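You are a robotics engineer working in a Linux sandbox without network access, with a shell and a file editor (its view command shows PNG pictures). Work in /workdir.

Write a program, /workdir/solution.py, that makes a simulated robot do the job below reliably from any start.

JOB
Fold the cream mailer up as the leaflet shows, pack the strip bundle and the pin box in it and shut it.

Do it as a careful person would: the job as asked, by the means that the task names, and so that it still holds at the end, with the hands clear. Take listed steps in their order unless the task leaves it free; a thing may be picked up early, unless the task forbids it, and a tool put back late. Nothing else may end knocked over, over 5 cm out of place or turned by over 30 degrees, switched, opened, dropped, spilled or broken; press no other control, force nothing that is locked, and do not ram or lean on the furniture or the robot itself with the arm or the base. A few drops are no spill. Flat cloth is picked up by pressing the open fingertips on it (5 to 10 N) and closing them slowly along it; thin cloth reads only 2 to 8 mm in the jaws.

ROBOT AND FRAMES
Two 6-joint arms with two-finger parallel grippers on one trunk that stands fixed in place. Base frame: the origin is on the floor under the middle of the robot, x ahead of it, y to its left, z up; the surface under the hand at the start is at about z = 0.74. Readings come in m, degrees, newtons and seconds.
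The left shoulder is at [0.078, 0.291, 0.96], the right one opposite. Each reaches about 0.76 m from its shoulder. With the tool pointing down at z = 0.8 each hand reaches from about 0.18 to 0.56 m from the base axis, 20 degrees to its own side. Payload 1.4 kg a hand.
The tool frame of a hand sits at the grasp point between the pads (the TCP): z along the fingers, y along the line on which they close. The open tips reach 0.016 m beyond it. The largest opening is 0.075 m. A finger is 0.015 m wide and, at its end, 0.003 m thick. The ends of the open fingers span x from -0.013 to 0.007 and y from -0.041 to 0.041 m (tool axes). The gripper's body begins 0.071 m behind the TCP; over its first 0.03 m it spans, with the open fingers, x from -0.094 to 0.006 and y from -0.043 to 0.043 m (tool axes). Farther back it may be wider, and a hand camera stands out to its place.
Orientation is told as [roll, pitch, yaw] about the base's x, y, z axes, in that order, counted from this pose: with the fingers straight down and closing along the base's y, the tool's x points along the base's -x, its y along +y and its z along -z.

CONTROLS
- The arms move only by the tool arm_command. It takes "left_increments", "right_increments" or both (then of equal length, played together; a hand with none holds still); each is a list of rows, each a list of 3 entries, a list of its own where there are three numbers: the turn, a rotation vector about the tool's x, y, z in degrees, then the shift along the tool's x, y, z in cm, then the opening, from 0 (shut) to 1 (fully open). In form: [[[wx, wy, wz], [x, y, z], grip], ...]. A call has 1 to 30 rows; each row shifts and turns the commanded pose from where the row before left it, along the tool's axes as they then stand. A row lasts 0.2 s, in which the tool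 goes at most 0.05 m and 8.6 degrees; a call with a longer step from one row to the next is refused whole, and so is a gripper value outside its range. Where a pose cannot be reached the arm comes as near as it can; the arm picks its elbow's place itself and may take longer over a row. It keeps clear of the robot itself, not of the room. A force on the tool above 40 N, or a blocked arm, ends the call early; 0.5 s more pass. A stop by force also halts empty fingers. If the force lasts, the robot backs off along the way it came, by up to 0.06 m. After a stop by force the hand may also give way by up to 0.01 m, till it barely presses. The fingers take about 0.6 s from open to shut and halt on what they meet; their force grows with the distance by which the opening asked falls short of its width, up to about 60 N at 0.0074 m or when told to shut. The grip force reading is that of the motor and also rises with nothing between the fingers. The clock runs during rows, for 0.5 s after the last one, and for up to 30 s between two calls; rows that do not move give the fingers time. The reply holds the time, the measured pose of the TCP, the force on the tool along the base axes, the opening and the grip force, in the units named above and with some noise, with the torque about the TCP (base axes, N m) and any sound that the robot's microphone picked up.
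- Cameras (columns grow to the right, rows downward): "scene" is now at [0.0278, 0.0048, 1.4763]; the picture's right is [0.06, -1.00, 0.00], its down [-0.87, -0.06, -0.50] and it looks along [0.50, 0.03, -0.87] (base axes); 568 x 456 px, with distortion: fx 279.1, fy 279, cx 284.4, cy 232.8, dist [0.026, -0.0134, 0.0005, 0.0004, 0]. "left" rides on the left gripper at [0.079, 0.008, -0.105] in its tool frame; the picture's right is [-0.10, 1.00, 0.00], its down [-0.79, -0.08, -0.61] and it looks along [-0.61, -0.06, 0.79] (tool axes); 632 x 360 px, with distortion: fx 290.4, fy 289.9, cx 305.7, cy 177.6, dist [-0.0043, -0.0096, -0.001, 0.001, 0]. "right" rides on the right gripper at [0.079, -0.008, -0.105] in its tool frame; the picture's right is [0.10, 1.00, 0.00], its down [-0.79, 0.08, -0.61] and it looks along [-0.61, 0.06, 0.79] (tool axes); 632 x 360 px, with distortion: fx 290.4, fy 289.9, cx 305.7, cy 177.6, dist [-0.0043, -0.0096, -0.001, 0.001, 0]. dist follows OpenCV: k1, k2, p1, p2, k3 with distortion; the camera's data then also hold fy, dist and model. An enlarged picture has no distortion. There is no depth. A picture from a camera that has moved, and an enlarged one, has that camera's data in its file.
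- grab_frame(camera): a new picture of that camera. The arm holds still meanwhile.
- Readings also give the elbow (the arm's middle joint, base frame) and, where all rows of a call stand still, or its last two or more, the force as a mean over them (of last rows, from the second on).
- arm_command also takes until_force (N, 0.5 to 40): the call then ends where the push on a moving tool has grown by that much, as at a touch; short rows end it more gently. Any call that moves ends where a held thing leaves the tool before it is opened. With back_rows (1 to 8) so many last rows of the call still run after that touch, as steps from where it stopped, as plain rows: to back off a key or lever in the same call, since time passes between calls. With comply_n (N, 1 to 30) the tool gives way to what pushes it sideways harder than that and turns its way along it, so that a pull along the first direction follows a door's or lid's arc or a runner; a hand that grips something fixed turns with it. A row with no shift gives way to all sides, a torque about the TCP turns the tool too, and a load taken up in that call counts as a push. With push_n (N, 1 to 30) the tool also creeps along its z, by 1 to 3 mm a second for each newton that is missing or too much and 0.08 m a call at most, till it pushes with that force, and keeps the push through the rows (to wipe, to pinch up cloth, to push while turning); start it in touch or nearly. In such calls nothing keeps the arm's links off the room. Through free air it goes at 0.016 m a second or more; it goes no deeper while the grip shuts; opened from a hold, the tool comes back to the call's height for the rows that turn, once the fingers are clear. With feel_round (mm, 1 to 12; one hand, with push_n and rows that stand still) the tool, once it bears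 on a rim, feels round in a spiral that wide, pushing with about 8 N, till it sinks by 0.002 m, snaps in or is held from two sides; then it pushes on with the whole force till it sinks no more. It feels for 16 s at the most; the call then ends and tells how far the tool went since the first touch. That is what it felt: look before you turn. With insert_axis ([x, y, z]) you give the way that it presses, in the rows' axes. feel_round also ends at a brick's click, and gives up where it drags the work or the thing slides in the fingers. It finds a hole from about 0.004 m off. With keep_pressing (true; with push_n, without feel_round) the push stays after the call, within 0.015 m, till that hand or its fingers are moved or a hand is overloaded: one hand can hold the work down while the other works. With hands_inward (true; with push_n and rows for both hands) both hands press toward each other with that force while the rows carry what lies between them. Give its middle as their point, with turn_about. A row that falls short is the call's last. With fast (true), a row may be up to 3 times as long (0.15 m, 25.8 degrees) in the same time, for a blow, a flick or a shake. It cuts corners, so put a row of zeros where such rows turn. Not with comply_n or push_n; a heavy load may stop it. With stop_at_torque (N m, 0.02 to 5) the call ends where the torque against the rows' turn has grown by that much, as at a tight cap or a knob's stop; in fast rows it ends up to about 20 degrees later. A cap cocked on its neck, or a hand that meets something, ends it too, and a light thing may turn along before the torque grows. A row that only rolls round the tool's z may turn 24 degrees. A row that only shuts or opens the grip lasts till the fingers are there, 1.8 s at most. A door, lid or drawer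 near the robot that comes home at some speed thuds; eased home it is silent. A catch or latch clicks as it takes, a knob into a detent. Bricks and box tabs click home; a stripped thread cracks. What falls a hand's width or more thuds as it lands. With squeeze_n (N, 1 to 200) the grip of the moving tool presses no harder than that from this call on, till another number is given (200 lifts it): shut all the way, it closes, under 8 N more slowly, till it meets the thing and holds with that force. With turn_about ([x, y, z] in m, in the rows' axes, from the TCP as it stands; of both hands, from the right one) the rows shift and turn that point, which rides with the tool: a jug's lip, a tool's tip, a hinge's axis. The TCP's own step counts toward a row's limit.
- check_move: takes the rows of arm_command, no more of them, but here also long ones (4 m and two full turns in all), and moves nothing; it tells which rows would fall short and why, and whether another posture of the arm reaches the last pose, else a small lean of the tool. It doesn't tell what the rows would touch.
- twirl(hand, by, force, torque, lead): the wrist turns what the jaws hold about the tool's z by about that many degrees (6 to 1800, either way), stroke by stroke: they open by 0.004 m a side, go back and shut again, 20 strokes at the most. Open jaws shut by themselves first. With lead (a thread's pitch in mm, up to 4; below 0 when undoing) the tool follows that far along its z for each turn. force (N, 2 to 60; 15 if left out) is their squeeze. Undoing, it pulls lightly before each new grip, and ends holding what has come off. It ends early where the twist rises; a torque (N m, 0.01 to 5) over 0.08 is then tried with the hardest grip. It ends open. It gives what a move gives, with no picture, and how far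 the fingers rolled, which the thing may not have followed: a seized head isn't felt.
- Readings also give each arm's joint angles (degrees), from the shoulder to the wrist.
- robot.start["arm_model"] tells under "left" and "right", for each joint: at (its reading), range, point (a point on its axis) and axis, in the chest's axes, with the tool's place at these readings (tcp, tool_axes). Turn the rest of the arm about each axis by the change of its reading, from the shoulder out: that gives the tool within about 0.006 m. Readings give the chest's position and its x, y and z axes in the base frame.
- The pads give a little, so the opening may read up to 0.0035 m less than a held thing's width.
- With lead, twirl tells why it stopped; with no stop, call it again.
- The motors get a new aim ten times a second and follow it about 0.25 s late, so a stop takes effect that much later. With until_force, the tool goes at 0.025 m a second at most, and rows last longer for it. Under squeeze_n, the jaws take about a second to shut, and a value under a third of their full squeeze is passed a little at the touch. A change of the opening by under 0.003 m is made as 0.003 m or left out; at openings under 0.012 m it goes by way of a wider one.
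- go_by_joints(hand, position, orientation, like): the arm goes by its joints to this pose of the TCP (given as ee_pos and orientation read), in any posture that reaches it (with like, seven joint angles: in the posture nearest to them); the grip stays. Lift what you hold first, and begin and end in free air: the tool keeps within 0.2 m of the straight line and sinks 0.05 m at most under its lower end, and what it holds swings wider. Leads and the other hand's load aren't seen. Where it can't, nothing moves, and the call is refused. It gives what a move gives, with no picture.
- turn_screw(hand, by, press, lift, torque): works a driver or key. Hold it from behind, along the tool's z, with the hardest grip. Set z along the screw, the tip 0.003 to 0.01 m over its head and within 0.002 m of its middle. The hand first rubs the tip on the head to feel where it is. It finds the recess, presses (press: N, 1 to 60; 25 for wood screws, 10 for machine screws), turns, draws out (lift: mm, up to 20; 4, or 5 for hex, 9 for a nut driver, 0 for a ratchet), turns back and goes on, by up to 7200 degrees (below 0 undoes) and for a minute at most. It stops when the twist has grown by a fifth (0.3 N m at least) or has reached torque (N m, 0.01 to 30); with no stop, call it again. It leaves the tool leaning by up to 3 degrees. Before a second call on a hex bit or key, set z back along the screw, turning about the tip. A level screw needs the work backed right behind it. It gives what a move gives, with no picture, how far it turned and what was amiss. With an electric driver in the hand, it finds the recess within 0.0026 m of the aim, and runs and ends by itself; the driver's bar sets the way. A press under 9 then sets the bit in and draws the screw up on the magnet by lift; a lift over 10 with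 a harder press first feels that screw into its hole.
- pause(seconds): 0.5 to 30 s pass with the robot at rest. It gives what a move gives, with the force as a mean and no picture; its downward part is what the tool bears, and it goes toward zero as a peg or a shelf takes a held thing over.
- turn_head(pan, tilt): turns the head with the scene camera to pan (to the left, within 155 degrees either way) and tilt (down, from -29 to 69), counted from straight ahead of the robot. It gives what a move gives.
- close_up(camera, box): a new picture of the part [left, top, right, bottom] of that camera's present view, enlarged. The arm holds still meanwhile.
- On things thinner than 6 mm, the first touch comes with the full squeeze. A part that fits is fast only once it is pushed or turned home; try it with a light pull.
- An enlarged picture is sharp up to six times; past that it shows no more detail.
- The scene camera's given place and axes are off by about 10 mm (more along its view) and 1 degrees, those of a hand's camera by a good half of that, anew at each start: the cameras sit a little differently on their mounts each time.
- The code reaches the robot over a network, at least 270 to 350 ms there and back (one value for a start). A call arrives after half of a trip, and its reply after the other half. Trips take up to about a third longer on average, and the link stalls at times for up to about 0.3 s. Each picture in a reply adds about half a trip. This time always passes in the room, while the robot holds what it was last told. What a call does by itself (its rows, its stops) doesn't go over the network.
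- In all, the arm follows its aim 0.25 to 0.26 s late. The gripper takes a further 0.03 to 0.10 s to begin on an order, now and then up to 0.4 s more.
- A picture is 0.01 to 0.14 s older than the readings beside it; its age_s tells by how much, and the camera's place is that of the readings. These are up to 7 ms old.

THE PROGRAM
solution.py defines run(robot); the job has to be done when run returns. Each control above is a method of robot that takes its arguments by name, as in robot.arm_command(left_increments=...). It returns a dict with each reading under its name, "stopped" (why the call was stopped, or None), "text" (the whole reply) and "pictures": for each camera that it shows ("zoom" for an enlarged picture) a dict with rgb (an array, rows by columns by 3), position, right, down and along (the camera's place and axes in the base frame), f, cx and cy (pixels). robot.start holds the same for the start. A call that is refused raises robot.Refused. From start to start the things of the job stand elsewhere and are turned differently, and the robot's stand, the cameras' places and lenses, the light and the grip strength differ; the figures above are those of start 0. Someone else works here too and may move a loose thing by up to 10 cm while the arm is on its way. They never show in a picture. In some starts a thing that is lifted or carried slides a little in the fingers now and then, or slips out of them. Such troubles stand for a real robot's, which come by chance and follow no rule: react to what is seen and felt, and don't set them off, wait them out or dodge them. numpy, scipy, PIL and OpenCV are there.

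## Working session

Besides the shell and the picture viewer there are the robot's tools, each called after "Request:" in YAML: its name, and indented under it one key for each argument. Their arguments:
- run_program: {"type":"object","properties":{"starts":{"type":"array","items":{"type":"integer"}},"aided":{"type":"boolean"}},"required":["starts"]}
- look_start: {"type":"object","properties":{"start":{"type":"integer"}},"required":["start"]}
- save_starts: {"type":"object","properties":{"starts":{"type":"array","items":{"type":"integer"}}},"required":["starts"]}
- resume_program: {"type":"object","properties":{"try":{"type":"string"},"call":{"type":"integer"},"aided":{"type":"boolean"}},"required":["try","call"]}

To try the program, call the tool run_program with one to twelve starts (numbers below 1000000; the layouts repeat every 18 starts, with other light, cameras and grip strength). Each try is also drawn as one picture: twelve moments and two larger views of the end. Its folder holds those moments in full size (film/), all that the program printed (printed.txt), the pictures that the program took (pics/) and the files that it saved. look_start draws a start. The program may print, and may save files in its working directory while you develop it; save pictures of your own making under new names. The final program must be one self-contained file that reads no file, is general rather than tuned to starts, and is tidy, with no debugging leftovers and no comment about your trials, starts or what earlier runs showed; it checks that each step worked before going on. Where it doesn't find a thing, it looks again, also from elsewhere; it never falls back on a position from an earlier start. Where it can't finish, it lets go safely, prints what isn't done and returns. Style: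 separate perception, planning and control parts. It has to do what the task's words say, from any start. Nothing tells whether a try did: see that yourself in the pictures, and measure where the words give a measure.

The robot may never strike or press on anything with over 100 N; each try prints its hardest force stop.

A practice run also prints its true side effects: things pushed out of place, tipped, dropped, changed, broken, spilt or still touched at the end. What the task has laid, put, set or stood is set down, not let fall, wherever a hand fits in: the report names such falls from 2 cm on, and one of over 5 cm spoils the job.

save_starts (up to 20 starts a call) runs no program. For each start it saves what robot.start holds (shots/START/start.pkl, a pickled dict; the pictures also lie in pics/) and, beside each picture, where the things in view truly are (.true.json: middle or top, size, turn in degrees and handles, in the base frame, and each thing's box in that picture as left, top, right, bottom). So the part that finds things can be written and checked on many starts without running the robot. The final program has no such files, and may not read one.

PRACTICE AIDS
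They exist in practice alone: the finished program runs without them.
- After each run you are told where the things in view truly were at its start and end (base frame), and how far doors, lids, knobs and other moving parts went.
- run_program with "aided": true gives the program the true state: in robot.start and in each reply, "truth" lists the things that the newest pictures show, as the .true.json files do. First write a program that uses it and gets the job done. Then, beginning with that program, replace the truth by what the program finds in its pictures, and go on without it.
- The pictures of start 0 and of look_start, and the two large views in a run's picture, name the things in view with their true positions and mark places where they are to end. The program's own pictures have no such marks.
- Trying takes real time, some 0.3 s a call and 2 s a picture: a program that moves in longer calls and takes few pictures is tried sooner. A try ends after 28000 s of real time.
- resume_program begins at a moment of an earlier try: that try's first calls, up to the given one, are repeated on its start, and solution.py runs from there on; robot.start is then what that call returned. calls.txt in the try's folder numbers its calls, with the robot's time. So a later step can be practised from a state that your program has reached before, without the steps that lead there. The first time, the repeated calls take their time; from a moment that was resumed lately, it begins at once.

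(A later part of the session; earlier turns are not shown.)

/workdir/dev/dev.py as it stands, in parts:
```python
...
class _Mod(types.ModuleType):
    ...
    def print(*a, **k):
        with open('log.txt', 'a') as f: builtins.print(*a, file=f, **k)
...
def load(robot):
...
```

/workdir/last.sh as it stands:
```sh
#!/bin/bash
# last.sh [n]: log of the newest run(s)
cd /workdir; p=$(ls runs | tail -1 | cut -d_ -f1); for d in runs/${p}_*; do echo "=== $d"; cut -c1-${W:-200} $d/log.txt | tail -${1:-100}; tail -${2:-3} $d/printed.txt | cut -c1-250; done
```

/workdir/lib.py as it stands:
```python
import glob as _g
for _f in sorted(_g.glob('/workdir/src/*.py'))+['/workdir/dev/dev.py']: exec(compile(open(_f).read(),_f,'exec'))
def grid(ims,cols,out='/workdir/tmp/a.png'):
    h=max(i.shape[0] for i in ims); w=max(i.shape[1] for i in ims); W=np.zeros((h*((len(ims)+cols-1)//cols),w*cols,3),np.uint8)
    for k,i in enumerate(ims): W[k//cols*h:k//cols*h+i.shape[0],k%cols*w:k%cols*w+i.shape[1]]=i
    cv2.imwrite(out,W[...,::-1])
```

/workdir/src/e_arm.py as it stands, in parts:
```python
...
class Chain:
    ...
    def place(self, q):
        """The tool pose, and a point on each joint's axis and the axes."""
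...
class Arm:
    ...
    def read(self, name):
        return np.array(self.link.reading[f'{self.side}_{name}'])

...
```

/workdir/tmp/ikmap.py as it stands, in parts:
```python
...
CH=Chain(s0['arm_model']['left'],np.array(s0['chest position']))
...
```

Request:
resume_program:
  try: "018_start12"
  call: 76
  aided: true

```text
start 12: the program crashed; ended at 113 s after 2 calls; force stops 0; side effects: none; picture: runs/024_start12/film.png
truly, at the start (base frame, m): cream mailer middle [0.396, 0.21, 0.741], turned 9.0 degrees; strip bundle middle [0.318, -0.092, 0.756], turned 101.0 degrees; cream mailer inside top [0.396, 0.214, 0.743], turned 9.0 degrees; pin box middle [0.406, -0.074, 0.756], turned 94.0 degrees; cream mailer left back ear middle [0.27, 0.276, 0.741], turned to 0.0 degrees (shut 90.0, open 0.0); cream mailer left outer wall middle [0.275, 0.191, 0.741], turned to -0.0 degrees (shut 90.0, open 0.0); cream mailer back wall middle [0.383, 0.295, 0.741], turned to -0.0 degrees (shut 90.0, open 0.0); cream mailer left wall top middle [0.242, 0.186, 0.741], turned to 0.0 degrees (shut 90.0, open 0.0); cream mailer left lid wing middle [0.267, 0.363, 0.741], turned to 0.0 degrees (shut 90.0, open 0.0); cream mailer left inner wall middle [0.21, 0.181, 0.741], turned to 0.0 degrees (shut 90.0, open 0.0); cream mailer lid middle [0.37, 0.378, 0.741], turned to -0.0 degrees (shut 90.0, open 0.0); cream mailer left front ear middle [0.296, 0.108, 0.741], turned to -0.0 degrees (shut 90.0, open 0.0); cream mailer front wall middle [0.41, 0.125, 0.741], turned to 0.0 degrees (shut 90.0, open 0.0); cream mailer right back ear middle [0.496, 0.311, 0.741], turned to 0.0 degrees (shut 90.0, open 0.0); cream mailer tuck flap middle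 [0.357, 0.458, 0.741], turned to -0.0 degrees (shut 90.0, open 0.0); cream mailer right lid wing middle [0.472, 0.395, 0.741], turned to 0.0 degrees (shut 90.0, open 0.0)
truly, at the end (base frame, m): cream mailer middle [0.397, 0.198, 0.742], turned 6.0 degrees; strip bundle middle [0.318, -0.092, 0.756], turned 101.0 degrees; cream mailer inside top [0.397, 0.202, 0.743], turned 6.0 degrees; pin box middle [0.406, -0.074, 0.756], turned 94.0 degrees; cream mailer front wall middle [0.407, 0.115, 0.754], turned to 24.7 degrees (shut 90.0, open 0.0); cream mailer left front ear middle [0.293, 0.104, 0.753], turned to 0.0 degrees (shut 90.0, open 0.0); cream mailer right front ear middle [0.521, 0.129, 0.753], turned to 0.0 degrees (shut 90.0, open 0.0); black order tray middle [0.362, -0.085, 0.745], turned 98.0 degrees; cream mailer left outer wall middle [0.275, 0.184, 0.742], turned to 0.1 degrees (shut 90.0, open 0.0); cream mailer left wall top middle [0.243, 0.181, 0.742], turned to -0.0 degrees (shut 90.0, open 0.0); cream mailer right outer wall middle [0.52, 0.212, 0.742], turned to 0.0 degrees (shut 90.0, open 0.0); cream mailer left inner wall middle [0.21, 0.177, 0.742], turned to -0.0 degrees (shut 90.0, open 0.0); cream mailer back wall middle [0.388, 0.284, 0.742], turned to -0.3 degrees (shut 90.0, open 0.0); cream mailer right wall top middle [0.552, 0.215, 0.742], turned to -0.0 degrees (shut 90.0, open 0.0); cream mailer right inner wall middle [0.584, 0.219, 0.742], turned to -0.0 degrees (shut 90.0, open 0.0); cream mailer right back ear middle [0.502, 0.295, 0.742], turned to 0.0 degrees (shut 90.0, open 0.0)
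truly, parts that move: cream mailer left back ear turns from 90 (shut) to 0 (open) degrees: 0 at the start, 0 to 0 on the way, 0 at the end; cream mailer left outer wall turns from 90 (shut) to 0 (open) degrees: -0 at the start, -0 to 0.6 on the way, 0.1 at the end; cream mailer back wall turns from 90 (shut) to 0 (open) degrees: -0 at the start, -0.3 to -0 on the way, -0.3 at the end; cream mailer left wall top turns from 90 (shut) to 0 (open) degrees: 0 at the start, 0 to 0 on the way, -0 at the end; cream mailer left lid wing turns from 90 (shut) to 0 (open) degrees: 0 at the start, 0 to 0 on the way, 0 at the end; cream mailer left inner wall turns from 90 (shut) to 0 (open) degrees: 0 at the start, 0 to 0 on the way, -0 at the end; cream mailer lid turns from 90 (shut) to 0 (open) degrees: -0 at the start, -0 to -0 on the way, 0 at the end; cream mailer left front ear turns from 90 (shut) to 0 (open) degrees: -0 at the start, -0 to -0 on the way, 0 at the end
Traceback (most recent call last):
  File "solution.py", line 713, in run
    arm.follow(world(m,line(fork(50,.02,90),fork(rest+3,.02,50))+line(fork(rest+3,.02,50),fork(rest+2,.02),.008)),squeeze_n=200); show(arm,'in')
    ~~~~~~~~~~^^^^^^^^^^^^^^^^^^^^^^^^^^^^^^^^^^^^^^^^^^^^^^^^^^^^^^^^^^^^^^^^^^^^^^^^^^^^^^^^^^^^^^^^^^^^^^^^^^^^^^^^^^^^^^^^^^
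  File "solution.py", line 571, in follow
    raise Trouble(f'the {self.side} arm does not reach')
<run_path>.Trouble: the left arm does not reach
```

```bash
cd /workdir && W=260 ./last.sh
```

```text
=== runs/024_start12
resumed from /workdir/states/108.4_0.3594_0.1797_0.8086.pkl 0.00028284271247460747
   look [(121, 157)] [ 0.06 -0.   -2.34  2.18 -9.4   0.32] {'front': 30.9}
  File "solution.py", line 571, in follow
    raise Trouble(f'the {self.side} arm does not reach')
<run_path>.Trouble: the left arm does not reach
```

```bash
cd /workdir && cat dev/e5.py dev/e6.py; tail -22 runs/018_start12/log.txt | cut -c1-220; python3 - <<'E'
exec(open('/workdir/tmp/ikmap.py').read())
T,p,a=CH.place(np.array([0,0,90,90,90,0.])); print(T,p,a,CH.limits,CH.links)
import json
t=json.load(open(glob.glob('/workdir/shots/12/pics/*scene.true.json')[0])); print(json.dumps(t)[:1500])
E
```

```text
def run(robot):
    b=Bot(robot); rng=np.random.default_rng(2)
    m=truth(b)['cream mailer']; c=np.array(m['centre'])
    h='left'; log=[]; pics=[]
    K=Kin(robot.start['arm_model'][h],np.array(robot.start['chest position']))
    rad=unit(np.r_[(c-[0.06,0.3,0])[:2],0]); tan=np.cross([0,0,1],rad)
    def rec(tag): log.append((tag,b.cmd[h].copy(),{k:v for k,v in b.last.items() if k.startswith(h)}))
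    Rn=zx([0,0,-1],-rad)
    b.go(h,tool_at(Rn,c-rad*0.03+[0,0,0.05]))
    for g in (1,0.7,0.4,0.15,0):
        b.play({h:[b.cmd[h]]*4},{h:g}); r=b.call('grab_frame',camera=h); pics.append((b.last,r['pictures'][h]))
        if g in (1,0):
            r=b.call('close_up',camera=h,box=[170,90,450,250]); pics.append((b.last,r['pictures']['zoom']))
    for k in range(14):
        R=rotv(rad,rng.uniform(-35,35))@rotv(tan,-rng.uniform(0,30))@zx([0,0,-1],rotv([0,0,1],rng.uniform(-80,80))@-rad)
        b.go(h,tool_at(R,c+[rng.uniform(-.1,.05),rng.uniform(-.1,.1),rng.uniform(0.06,0.15)])); rec('free')
        b.play({h:[b.cmd[h]]*3}); rec('still')
    b.go(h,tool_at(Rn,c+[0,0,0.05]))
    for d in ([0,0,1],rad,tan):
        for s in [1]*6+[-1]*12+[1]*6:
            b.play({h:[shifted(b.cmd[h],np.array(d)*s*0.002)]}); rec('step')
    b.go(h,tool_at(Rn,c+[0,0,0.03]))
    for i in range(30):
        r=b.play({h:[shifted(b.cmd[h],[0,0,-0.003])]}); rec('press'); b.show(h)
        if r['stopped'] or b.last['left_wrist_force'][2]>22: break
    for d in (rad,tan):
        for s in [1]*3+[-1]*6+[1]*3:
            b.play({h:[shifted(b.cmd[h],np.array(d)*s*0.005)]}); rec('shear')
    b.go(h,shifted(b.cmd[h],[0,0,0.1]))
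    pickle.dump((robot.start,log,pics),open('log.pkl','wb'))
def run(robot):
    link=Link(robot); arm=Arm(link,'left'); rng=np.random.default_rng(3)
    m=Mailer(true_pose(robot.start)); c=m.at(0,30)
    rad=unit((c-arm.base)*[1,1,0]); tan=np.cross(Z,rad)
    mount=fit_mount(View(robot.start['pictures']['left']),arm.mount,0.075); print(untwist(mount,arm.mount,TIP)*1000)
    arm.mount=mount; out=[]; n=0
    while n<22:
        R=turn(rad,rng.uniform(-50,50))@turn(tan,-rng.uniform(-5,40))@turn(Z,rng.uniform(-100,100))@tool_axes(-Z,tan)
        look=R@arm.mount[:3,2]
        T=tool_at(R,c+np.r_[rng.uniform(-.05,.05,2),0]-look*rng.uniform(.2,.28),arm.mount[:3,3]); q=arm.solve(T,margin=6)
        P=carried(T,np.vstack(hand_parts(OPEN)))
        if q is None or look[2]>-0.55 or P[:,2].min()<0.79 or P[:,0].min()<0.2 or P[:,0].max()>m.T[0,3]+0.2: continue
        n+=1
        arm.swing_to(q); show(arm,'went'); e0=arm.angles()-q; lead=arm.lead.copy(); k=link.n
        
        v=arm.look(); out.append((v,arm.lead.copy(),e0,lead))
    dump((robot.start,arm.chain,arm.mount,out),'cal.pkl')
 52 turn 35    miss [-0.6  0.6 -4.6] [ 1.6 -0.4  0.1] F [ 1.1 -4.6 18.1] w 0.0549 g 12.4 front=42 | [0.396, 0.209, 0.741] 9.0 t0
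 53 turn 39    miss [-2.9  0.7 -6.1] [ 1.2  0.  -0.2] F [ 1.7 -1.9 22.5] w 0.0546 g 14.1 front=47 | [0.396, 0.209, 0.741] 9.0 t0
 54 turn 43    miss [-1.4  0.6 -6.1] [ 1.5 -0.1 -0.2] F [ 1.9 -2.5 19.4] w 0.0546 g 14.4 front=50 | [0.396, 0.209, 0.741] 9.0 t0
 55 turn 47    miss [-1.4  0.9 -6.8] [ 1.6 -0.1 -0.1] F [ 1.  -3.2 21.1] w 0.0546 g 13.5 front=55 | [0.396, 0.209, 0.741] 9.0 t0
 56 turn 51    miss [-0.8  0.9 -7. ] [ 1.7 -0.3  0.1] F [ 2.2 -3.  20.4] w 0.0546 g 12.7 front=59 | [0.396, 0.209, 0.741] 9.0 t0
 57 turn 55    miss [-0.3  1.4 -7.4] [ 2.1 -0.2 -0. ] F [ 0.9 -3.  21.1] w 0.0546 g 12.7 front=62 | [0.396, 0.209, 0.741] 9.0 t0
 58 turn 59    miss [-0.7  1.4 -8.2] [ 1.9 -0.2  0.2] F [ 2.7 -2.3 21.9] w 0.0542 g 12.5 front=66 | [0.396, 0.209, 0.741] 9.0 t0
 60 away       miss [-0.9 -1.2  2.6] [-0.8  0.1 -0.1] F [-0.6 -1.2 -2.6] w 0.0749 g 0.1 front=32 | [0.395, 0.211, 0.742] 9.0 t0
--- squeeze 16 press 22
   look [(48, 55)] [ 0.06 -0.12 -0.23  0.59  1.05  1.25] {'front': 32.6}
 63 press      miss [-2.7  3.1 -4.1] [ 0.9  0.3 -0.1] F [ 2.  -0.7 22.1] w 0.0711 g 0.1 front=32 | [0.395, 0.211, 0.741] 9.0 t0
 64 pinch      miss [-1.9  2.3 -4.6] [ 0.8 -0.1 -0.3] F [ 1.3 -1.3  9.5] w 0.057 g 0.0 front=32 | [0.395, 0.212, 0.742] 9.0 t0
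 65 turn 28    miss [-1.2  2.5 -5. ] [ 1.2 -0.2 -0.2] F [ 3.2 -1.9 17.2] w 0.0549 g 14.3 front=34 | [0.395, 0.212, 0.742] 9.0 t0
 66 turn 32    miss [-1.   2.6 -5.5] [ 1.5 -0.3 -0.1] F [ 2.  -2.8 17.6] w 0.0549 g 14.7 front=38 | [0.395, 0.212, 0.742] 9.0 t0
 67 turn 36    miss [-1.5  2.9 -6.5] [ 1.5 -0.2 -0. ] F [-0.8 -2.3 19.8] w 0.0549 g 14.5 front=42 | [0.395, 0.212, 0.742] 9.0 t0
 68 turn 40    miss [-1.4  3.  -6.7] [ 1.5 -0.3  0.1] F [ 0.8 -1.8 21. ] w 0.0546 g 15.0 front=46 | [0.395, 0.212, 0.742] 9.0 t0
 69 turn 44    miss [-0.9  3.2 -7. ] [ 1.6 -0.1 -0.1] F [ 0.6 -2.6 20.9] w 0.0546 g 15.3 front=50 | [0.395, 0.212, 0.742] 9.0 t0
 70 turn 48    miss [-1.4  3.2 -7.6] [ 1.7 -0.2  0.2] F [ 3.6 -0.4 19.9] w 0.0546 g 14.6 front=54 | [0.395, 0.212, 0.742] 9.0 t0
 71 turn 52    miss [-1.3  3.1 -8.3] [ 2.  -0.3  0.2] F [ 1.8 -1.9 22. ] w 0.0546 g 15.6 front=58 | [0.395, 0.212, 0.742] 9.0 t0
 72 turn 56    miss [-1.3  3.3 -8.8] [ 2.4 -0.1  0.2] F [ 1.5 -1.1 22.2] w 0.0546 g 15.0 front=62 | [0.395, 0.212, 0.742] 9.0 t0
 74 away       miss [-1.2 -0.9  2. ] [-0.8  0.  -0.1] F [ 2.4  0.  -4.9] w 0.0749 g 0.0 front=32 | [0.394, 0.213, 0.742] 9.0 t0
== checkpoint front1: call 76
[[-1.    0.   -0.    0.28]
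 [ 0.    1.   -0.    0.3 ]
 [ 0.   -0.   -1.    1.04]
 [ 0.    0.    0.    1.  ]] [[0.06 0.3  0.92]
 [0.08 0.3  0.96]
 [0.08 0.3  1.22]
 [0.33 0.3  1.28]
 [0.36 0.3  1.21]
 [0.33 0.3  1.17]] [[ 0.  0. -1.]
 [ 0.  1.  0.]
 [ 0.  1.  0.]
 [ 0.  1.  0.]
 [ 1. -0. -0.]
 [ 0.  0.  1.]] [[-148.  173.]
 [ -88.  118.]
 [   2.  175.]
 [ -88.   88.]
 [   2.  178.]
 [-118.  118.]] [np.float64(0.02001115608088786), np.float64(0.263987531677754), np.float64(0.2522675761963871), np.float64(0.07406618742730697)]
{"time_s": 0.0, "things": [{"name": "cream mailer", "centre": [0.396, 0.21, 0.741], "size": [0.186, 0.113, 0.003], "yaw": 9.0, "tilt": 0, "foot_top_z": [0.74, 0.743], "box": [187, 164, 233, 230]}, {"name": "strip bundle", "centre": [0.318, -0.092, 0.756], "size": [0.115, 0.038, 0.017], "yaw": 101.0, "tilt": 0, "foot_top_z": [0.748, 0.765], "box": [297, 209, 343, 232]}, {"name": "cream mailer inside", "top": [0.396, 0.214, 0.743], "size": [0.142, 0.086], "yaw": 9.0}, {"name": "pin box", "centre": [0.406, -0.074, 0.756], "size": [0.075, 0.045, 0.017], "yaw": 94.0, "tilt": 0, "foot_top_z": [0.748, 0.765], "box": [298, 181, 328, 200]}, {"name": "cream mailer left back ear", "centre": [0.27, 0.276, 0.741], "handles": [[0.251, 0.269, 0.741]], "moves": "turns", "axis": [-0.16, 0.99, 0.0], "pivot": [0.294, 0.282, 0.741], "now": 0.0, "shut_open": [90.0, 0.0], "box": [168, 228, 190, 249]}, {"name": "cream mailer left outer wall", "centre": [0.275, 0.191, 0.741], "moves": "turns", "axis": [-0.16, 0.99, 0.0], "pivot": [0.304, 0.195, 0.741], "now": -0.0, "shut_open": [90.0, 0.0], "box": [190, 224, 235, 251]}, {"name": "cream mailer back wall", "centre": [0.383, 0.295, 0.741], "moves": "turns", "axis": [0.99, 0.16, 0.0], "pivot": [0.387, 0.266, 0.741], "now": -0.0, "shut_open": [90.0, 0.0],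 "box": [167, 170, 190, 232]}, {"name": "cream mailer left wall top", "centre": [0.242, 0.186, 0.741], "moves": "turns", "axis": [-0.16, 0.99, 0.0], "pivot": [0.246, 0.186, 0.741], "now": 0.0, "shut_open
```

View /workdir/runs/023_start12/film.png

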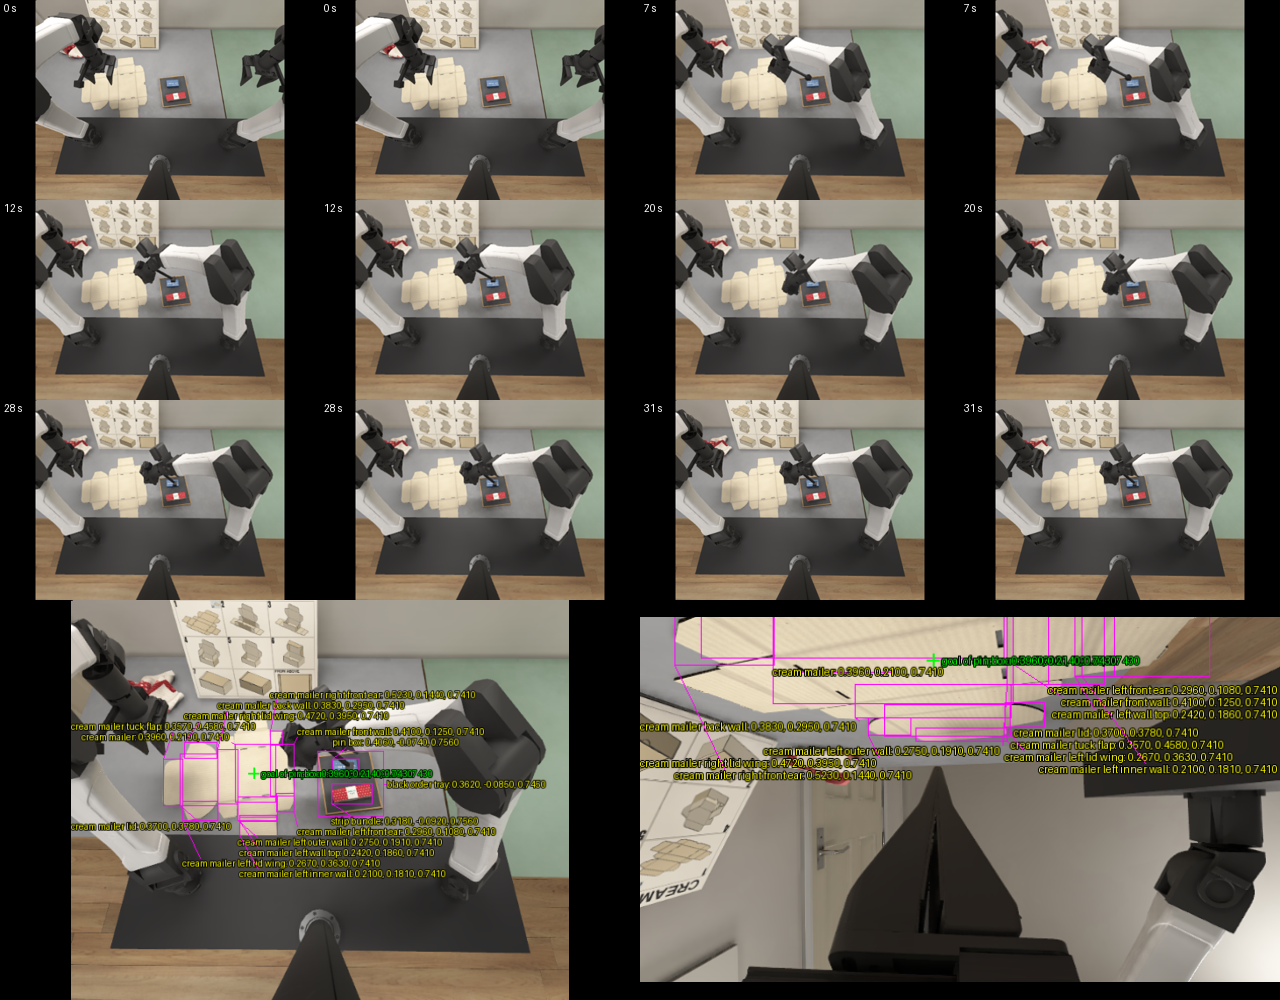

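```bash
cd /workdir && tail -32 runs/018_start12/solution.py; head -30 runs/018_start12/log.txt | cut -c1-200; python3 - <<'E'
import json,glob
for s in (0,7,12):
  t=json.load(open(glob.glob(f'/workdir/shots/{s}/pics/*scene.true.json')[0])); print([x['name'] for x in t['things'] if 'mailer' not in x['name']], [k for k in t if k!='things'])
E
```

```text
    return link, state
exec(open('/workdir/dev/cal0.py').read())
def relook(arm,m,free={},sd=(1,3)):
    v=arm.look(); r=fit_mailer(m,[v],spread((.2,.2,sd[0]),(sd[1],sd[1],1)),free); print('   look',r.support,untwist(r.T,m.T,m.T[:3,3])/spread(1,1),{k:round(r.angles[k],1) for k in free}); return r
def run(robot):
    link,S=load(robot)
    arm,m,scene=S
    for sq,F,top in ((8,14,40),(16,22,40),(16,22,60),(16,22,60)):
        print('--- squeeze',sq,'press',F)
        m.angles['front']=a0=true_angles(link.truth)['front']
        for k in range(2):
            ex,ey,_=m.T[:3,:3].T
            u,o=-ex,-ey; C=m.at(-35,-56.5,1.5); L=.0585; d=.005
            w=L+d+.007; t0=max(-3,a0-8)
            R=tool_axes(-Z,o)
            if R[0,0]>0: R=R@turn(Z,180)
            sA=-np.sign(R[:,1]@o)
            def stop(t,w,F,dz=0,cw=None,A=C-o*d):
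                at=np.array([0,sA*(w/2+.001),.016]); return Stop(tool_at(turn(u,t)@R,A+Z*dz-o*.001,at),w if cw is None else cw,-Z*F,at)
            a=stop(t0,w,0,.03)
            if k==0: arm.swing_to(arm.solve(a.T,arm.wanted),w); m=relook(arm,m,{'front':2})
        b=stop(t0,w,0,0)
        arm.follow(line(a,b,.006)+[b._replace(push=-Z*F*k/4) for k in(1,2,3,4)]); show(arm,'press')
        arm.follow([stop(t0,w-.002,F,0,cw=w-.015),stop(t0,w-.006,F,0,cw=w-.015),stop(t0,w-.006,F,0,cw=w-.015)],squeeze_n=sq); show(arm,'pinch')
        w=w-.006
        for th in np.arange(t0+4,top,4):
            arm.follow([stop(th,w,F,0,cw=w-.015)]); show(arm,f'turn {th:.0f}')
            if arm.read('gripper_force')<1.5: break
        arm.look()
        a=stop(th,w,F,0,cw=OPEN); b=a._replace(T=shifted(a.T,Z*.002),push=Z*0); c=b._replace(T=shifted(b.T,-b.T[:3,2]*.04))
        arm.follow([a,a,b]+line(b,c)); show(arm,'away')
    arm.look(); save(link,(arm,m,scene),'front1')
resumed from /workdir/states/28.0_0.3314_0.2324_0.8277.pkl 9.999999999998899e-05
--- squeeze 8 press 14
   look [(74, 74)] [-0.09  0.05  0.31 -1.52 -1.16 -0.7 ] {'front': -0.2}
 18 press      miss [-1.4 -0.6  0.5] [-0.   0.2  0.3] F [-1.1  3.5 15.6] w 0.0707 g 0.0  | [0.396, 0.21, 0.741] 9.0 t0
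 19 pinch      miss [ 0.1 -3.5  1. ] [-0.9  0.2  0.1] F [ 1.5 -2.3 13. ] w 0.0605 g 8.0  | [0.397, 0.208, 0.742] 9.0 t0
 20 turn 1     miss [ 0.3 -3.5  0.9] [-0.8 -0.4  0.2] F [ 3.2 -4.8 12.4] w 0.0605 g 7.6 front=4 | [0.397, 0.208, 0.741] 9.0 t0
 21 turn 5     miss [-0.2 -3.   0.6] [-0.4 -0.3  0.1] F [ 1.1 -2.6 11. ] w 0.0605 g 6.6 front=8 | [0.397, 0.208, 0.741] 9.0 t0
 22 turn 9     miss [-0.1 -3.1  0.3] [-0.2 -0.1  0.1] F [ 4.8 -3.5 13.7] w 0.0605 g 6.2 front=12 | [0.397, 0.208, 0.741] 9.0 t0
 23 turn 13    miss [-0.6  1.7 -1.4] [-0.3 -0.  -0.1] F [ 1.8 -2.2 12.7] w 0.049 g 0.0  | [0.397, 0.207, 0.742] 9.0 t0
 25 away       miss [-2.3 -2.9  1.2] [-0.9  0.5 -0.2] F [-0.1 -1.3 -1.4] w 0.0749 g 0.0  | [0.397, 0.207, 0.742] 9.0 t0
--- squeeze 16 press 22
   look [(77, 77)] [ 0.01 -0.01 -0.02  0.71 -2.43  0.16] {'front': 0.1}
 28 press      miss [-1.3 -1.1 -1.6] [-0.9  0.4  0.3] F [-0.7  3.1 23.7] w 0.0703 g 0.0  | [0.397, 0.207, 0.742] 9.0 t0
 29 pinch      miss [-0.3 -2.3 -0.9] [-0.9 -0.1  0.1] F [ 1.5 -0.9 21.2] w 0.0637 g 13.6  | [0.397, 0.206, 0.741] 9.0 t0
 30 turn 1     miss [-0.4 -1.9 -0.8] [-0.3 -0.3  0.1] F [ 4.  -3.3 18.5] w 0.0633 g 13.3 front=4 | [0.397, 0.206, 0.741] 9.0 t0
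 31 turn 5     miss [-0.4 -1.1 -1.1] [-0.1 -0.3  0.1] F [ 4.  -2.5 18.4] w 0.0633 g 12.2 front=8 | [0.397, 0.206, 0.741] 9.0 t0
 32 turn 9     miss [-0.7 -0.4 -1.5] [ 0.5 -0.3  0.1] F [ 1.7 -3.5 18.3] w 0.063 g 13.9 front=12 | [0.397, 0.206, 0.741] 9.0 t0
 33 turn 13    miss [-0.8 -0.2 -1.9] [ 0.4 -0.3  0.1] F [ 2.1 -2.6 21.2] w 0.063 g 13.1 front=17 | [0.397, 0.206, 0.741] 9.0 t0
 34 turn 17    miss [-0.2 -3.2 -2.3] [-0.6 -0.6 -0.1] F [-0.7 -3.5 15.9] w 0.0556 g 14.5 front=20 | [0.397, 0.206, 0.741] 9.0 t0
 35 turn 21    miss [-0.5 -3.2 -2.6] [ 0.2 -0.5 -0.1] F [ 2.  -4.1 17.1] w 0.0556 g 13.8 front=24 | [0.397, 0.206, 0.741] 9.0 t0
 36 turn 25    miss [-0.2 -3.1 -2.8] [-0.  -0.5 -0.4] F [ 2.6 -3.  16.6] w 0.0553 g 15.3 front=28 | [0.397, 0.206, 0.741] 9.0 t0
 37 turn 29    miss [-0.7 -2.8 -3.4] [ 0.3 -0.4 -0.2] F [ 1.7 -5.  17.4] w 0.0553 g 14.3 front=32 | [0.397, 0.206, 0.741] 9.0 t0
 38 turn 33    miss [-0.7 -2.3 -3.7] [ 0.5 -0.6 -0.1] F [ 3.  -4.6 17.1] w 0.0553 g 14.5 front=36 | [0.397, 0.206, 0.741] 9.0 t0
 39 turn 37    miss [-0.3 -2.  -5.2] [ 0.8 -0.4 -0.2] F [ 1.7 -3.8 19.6] w 0.0549 g 13.1 front=39 | [0.397, 0.206, 0.741] 9.0 t0
 41 away       miss [-2.1 -2.8  2.8] [-1.7  0.2 -0.2] F [ 0.5 -0.9 -3.8] w 0.0749 g 0.0 front=15 | [0.396, 0.209, 0.742] 9.0 t0
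--- squeeze 16 press 22
   look [(60, 65)] [-0.03 -0.02 -0.05  0.03  0.1  -0.11] {'front': 14.9}
 44 press      miss [-1.6  1.2 -2.2] [ 0.5 -0.   0.1] F [ 1.9  0.  24.9] w 0.0717 g 0.1 front=15 | [0.396, 0.209, 0.741] 9.0 t0
 45 pinch      miss [-1.1  1.9 -2. ] [ 1.1 -0.2 -0.1] F [ 1.3 -2.3 22.1] w 0.0633 g 14.5 front=15 | [0.396, 0.208, 0.741] 9.0 t0
 46 turn 11    miss [-1.1 -0.9 -1.6] [-0.3 -0.4 -0.3] F [-0.3 -2.  18.7] w 0.0563 g 12.3 front=20 | [0.396, 0.209, 0.741] 9.0 t0
['strip bundle', 'pin box'] ['time_s']
['strip bundle', 'pin box', 'black order tray'] ['time_s']
['strip bundle', 'pin box'] ['time_s']
```

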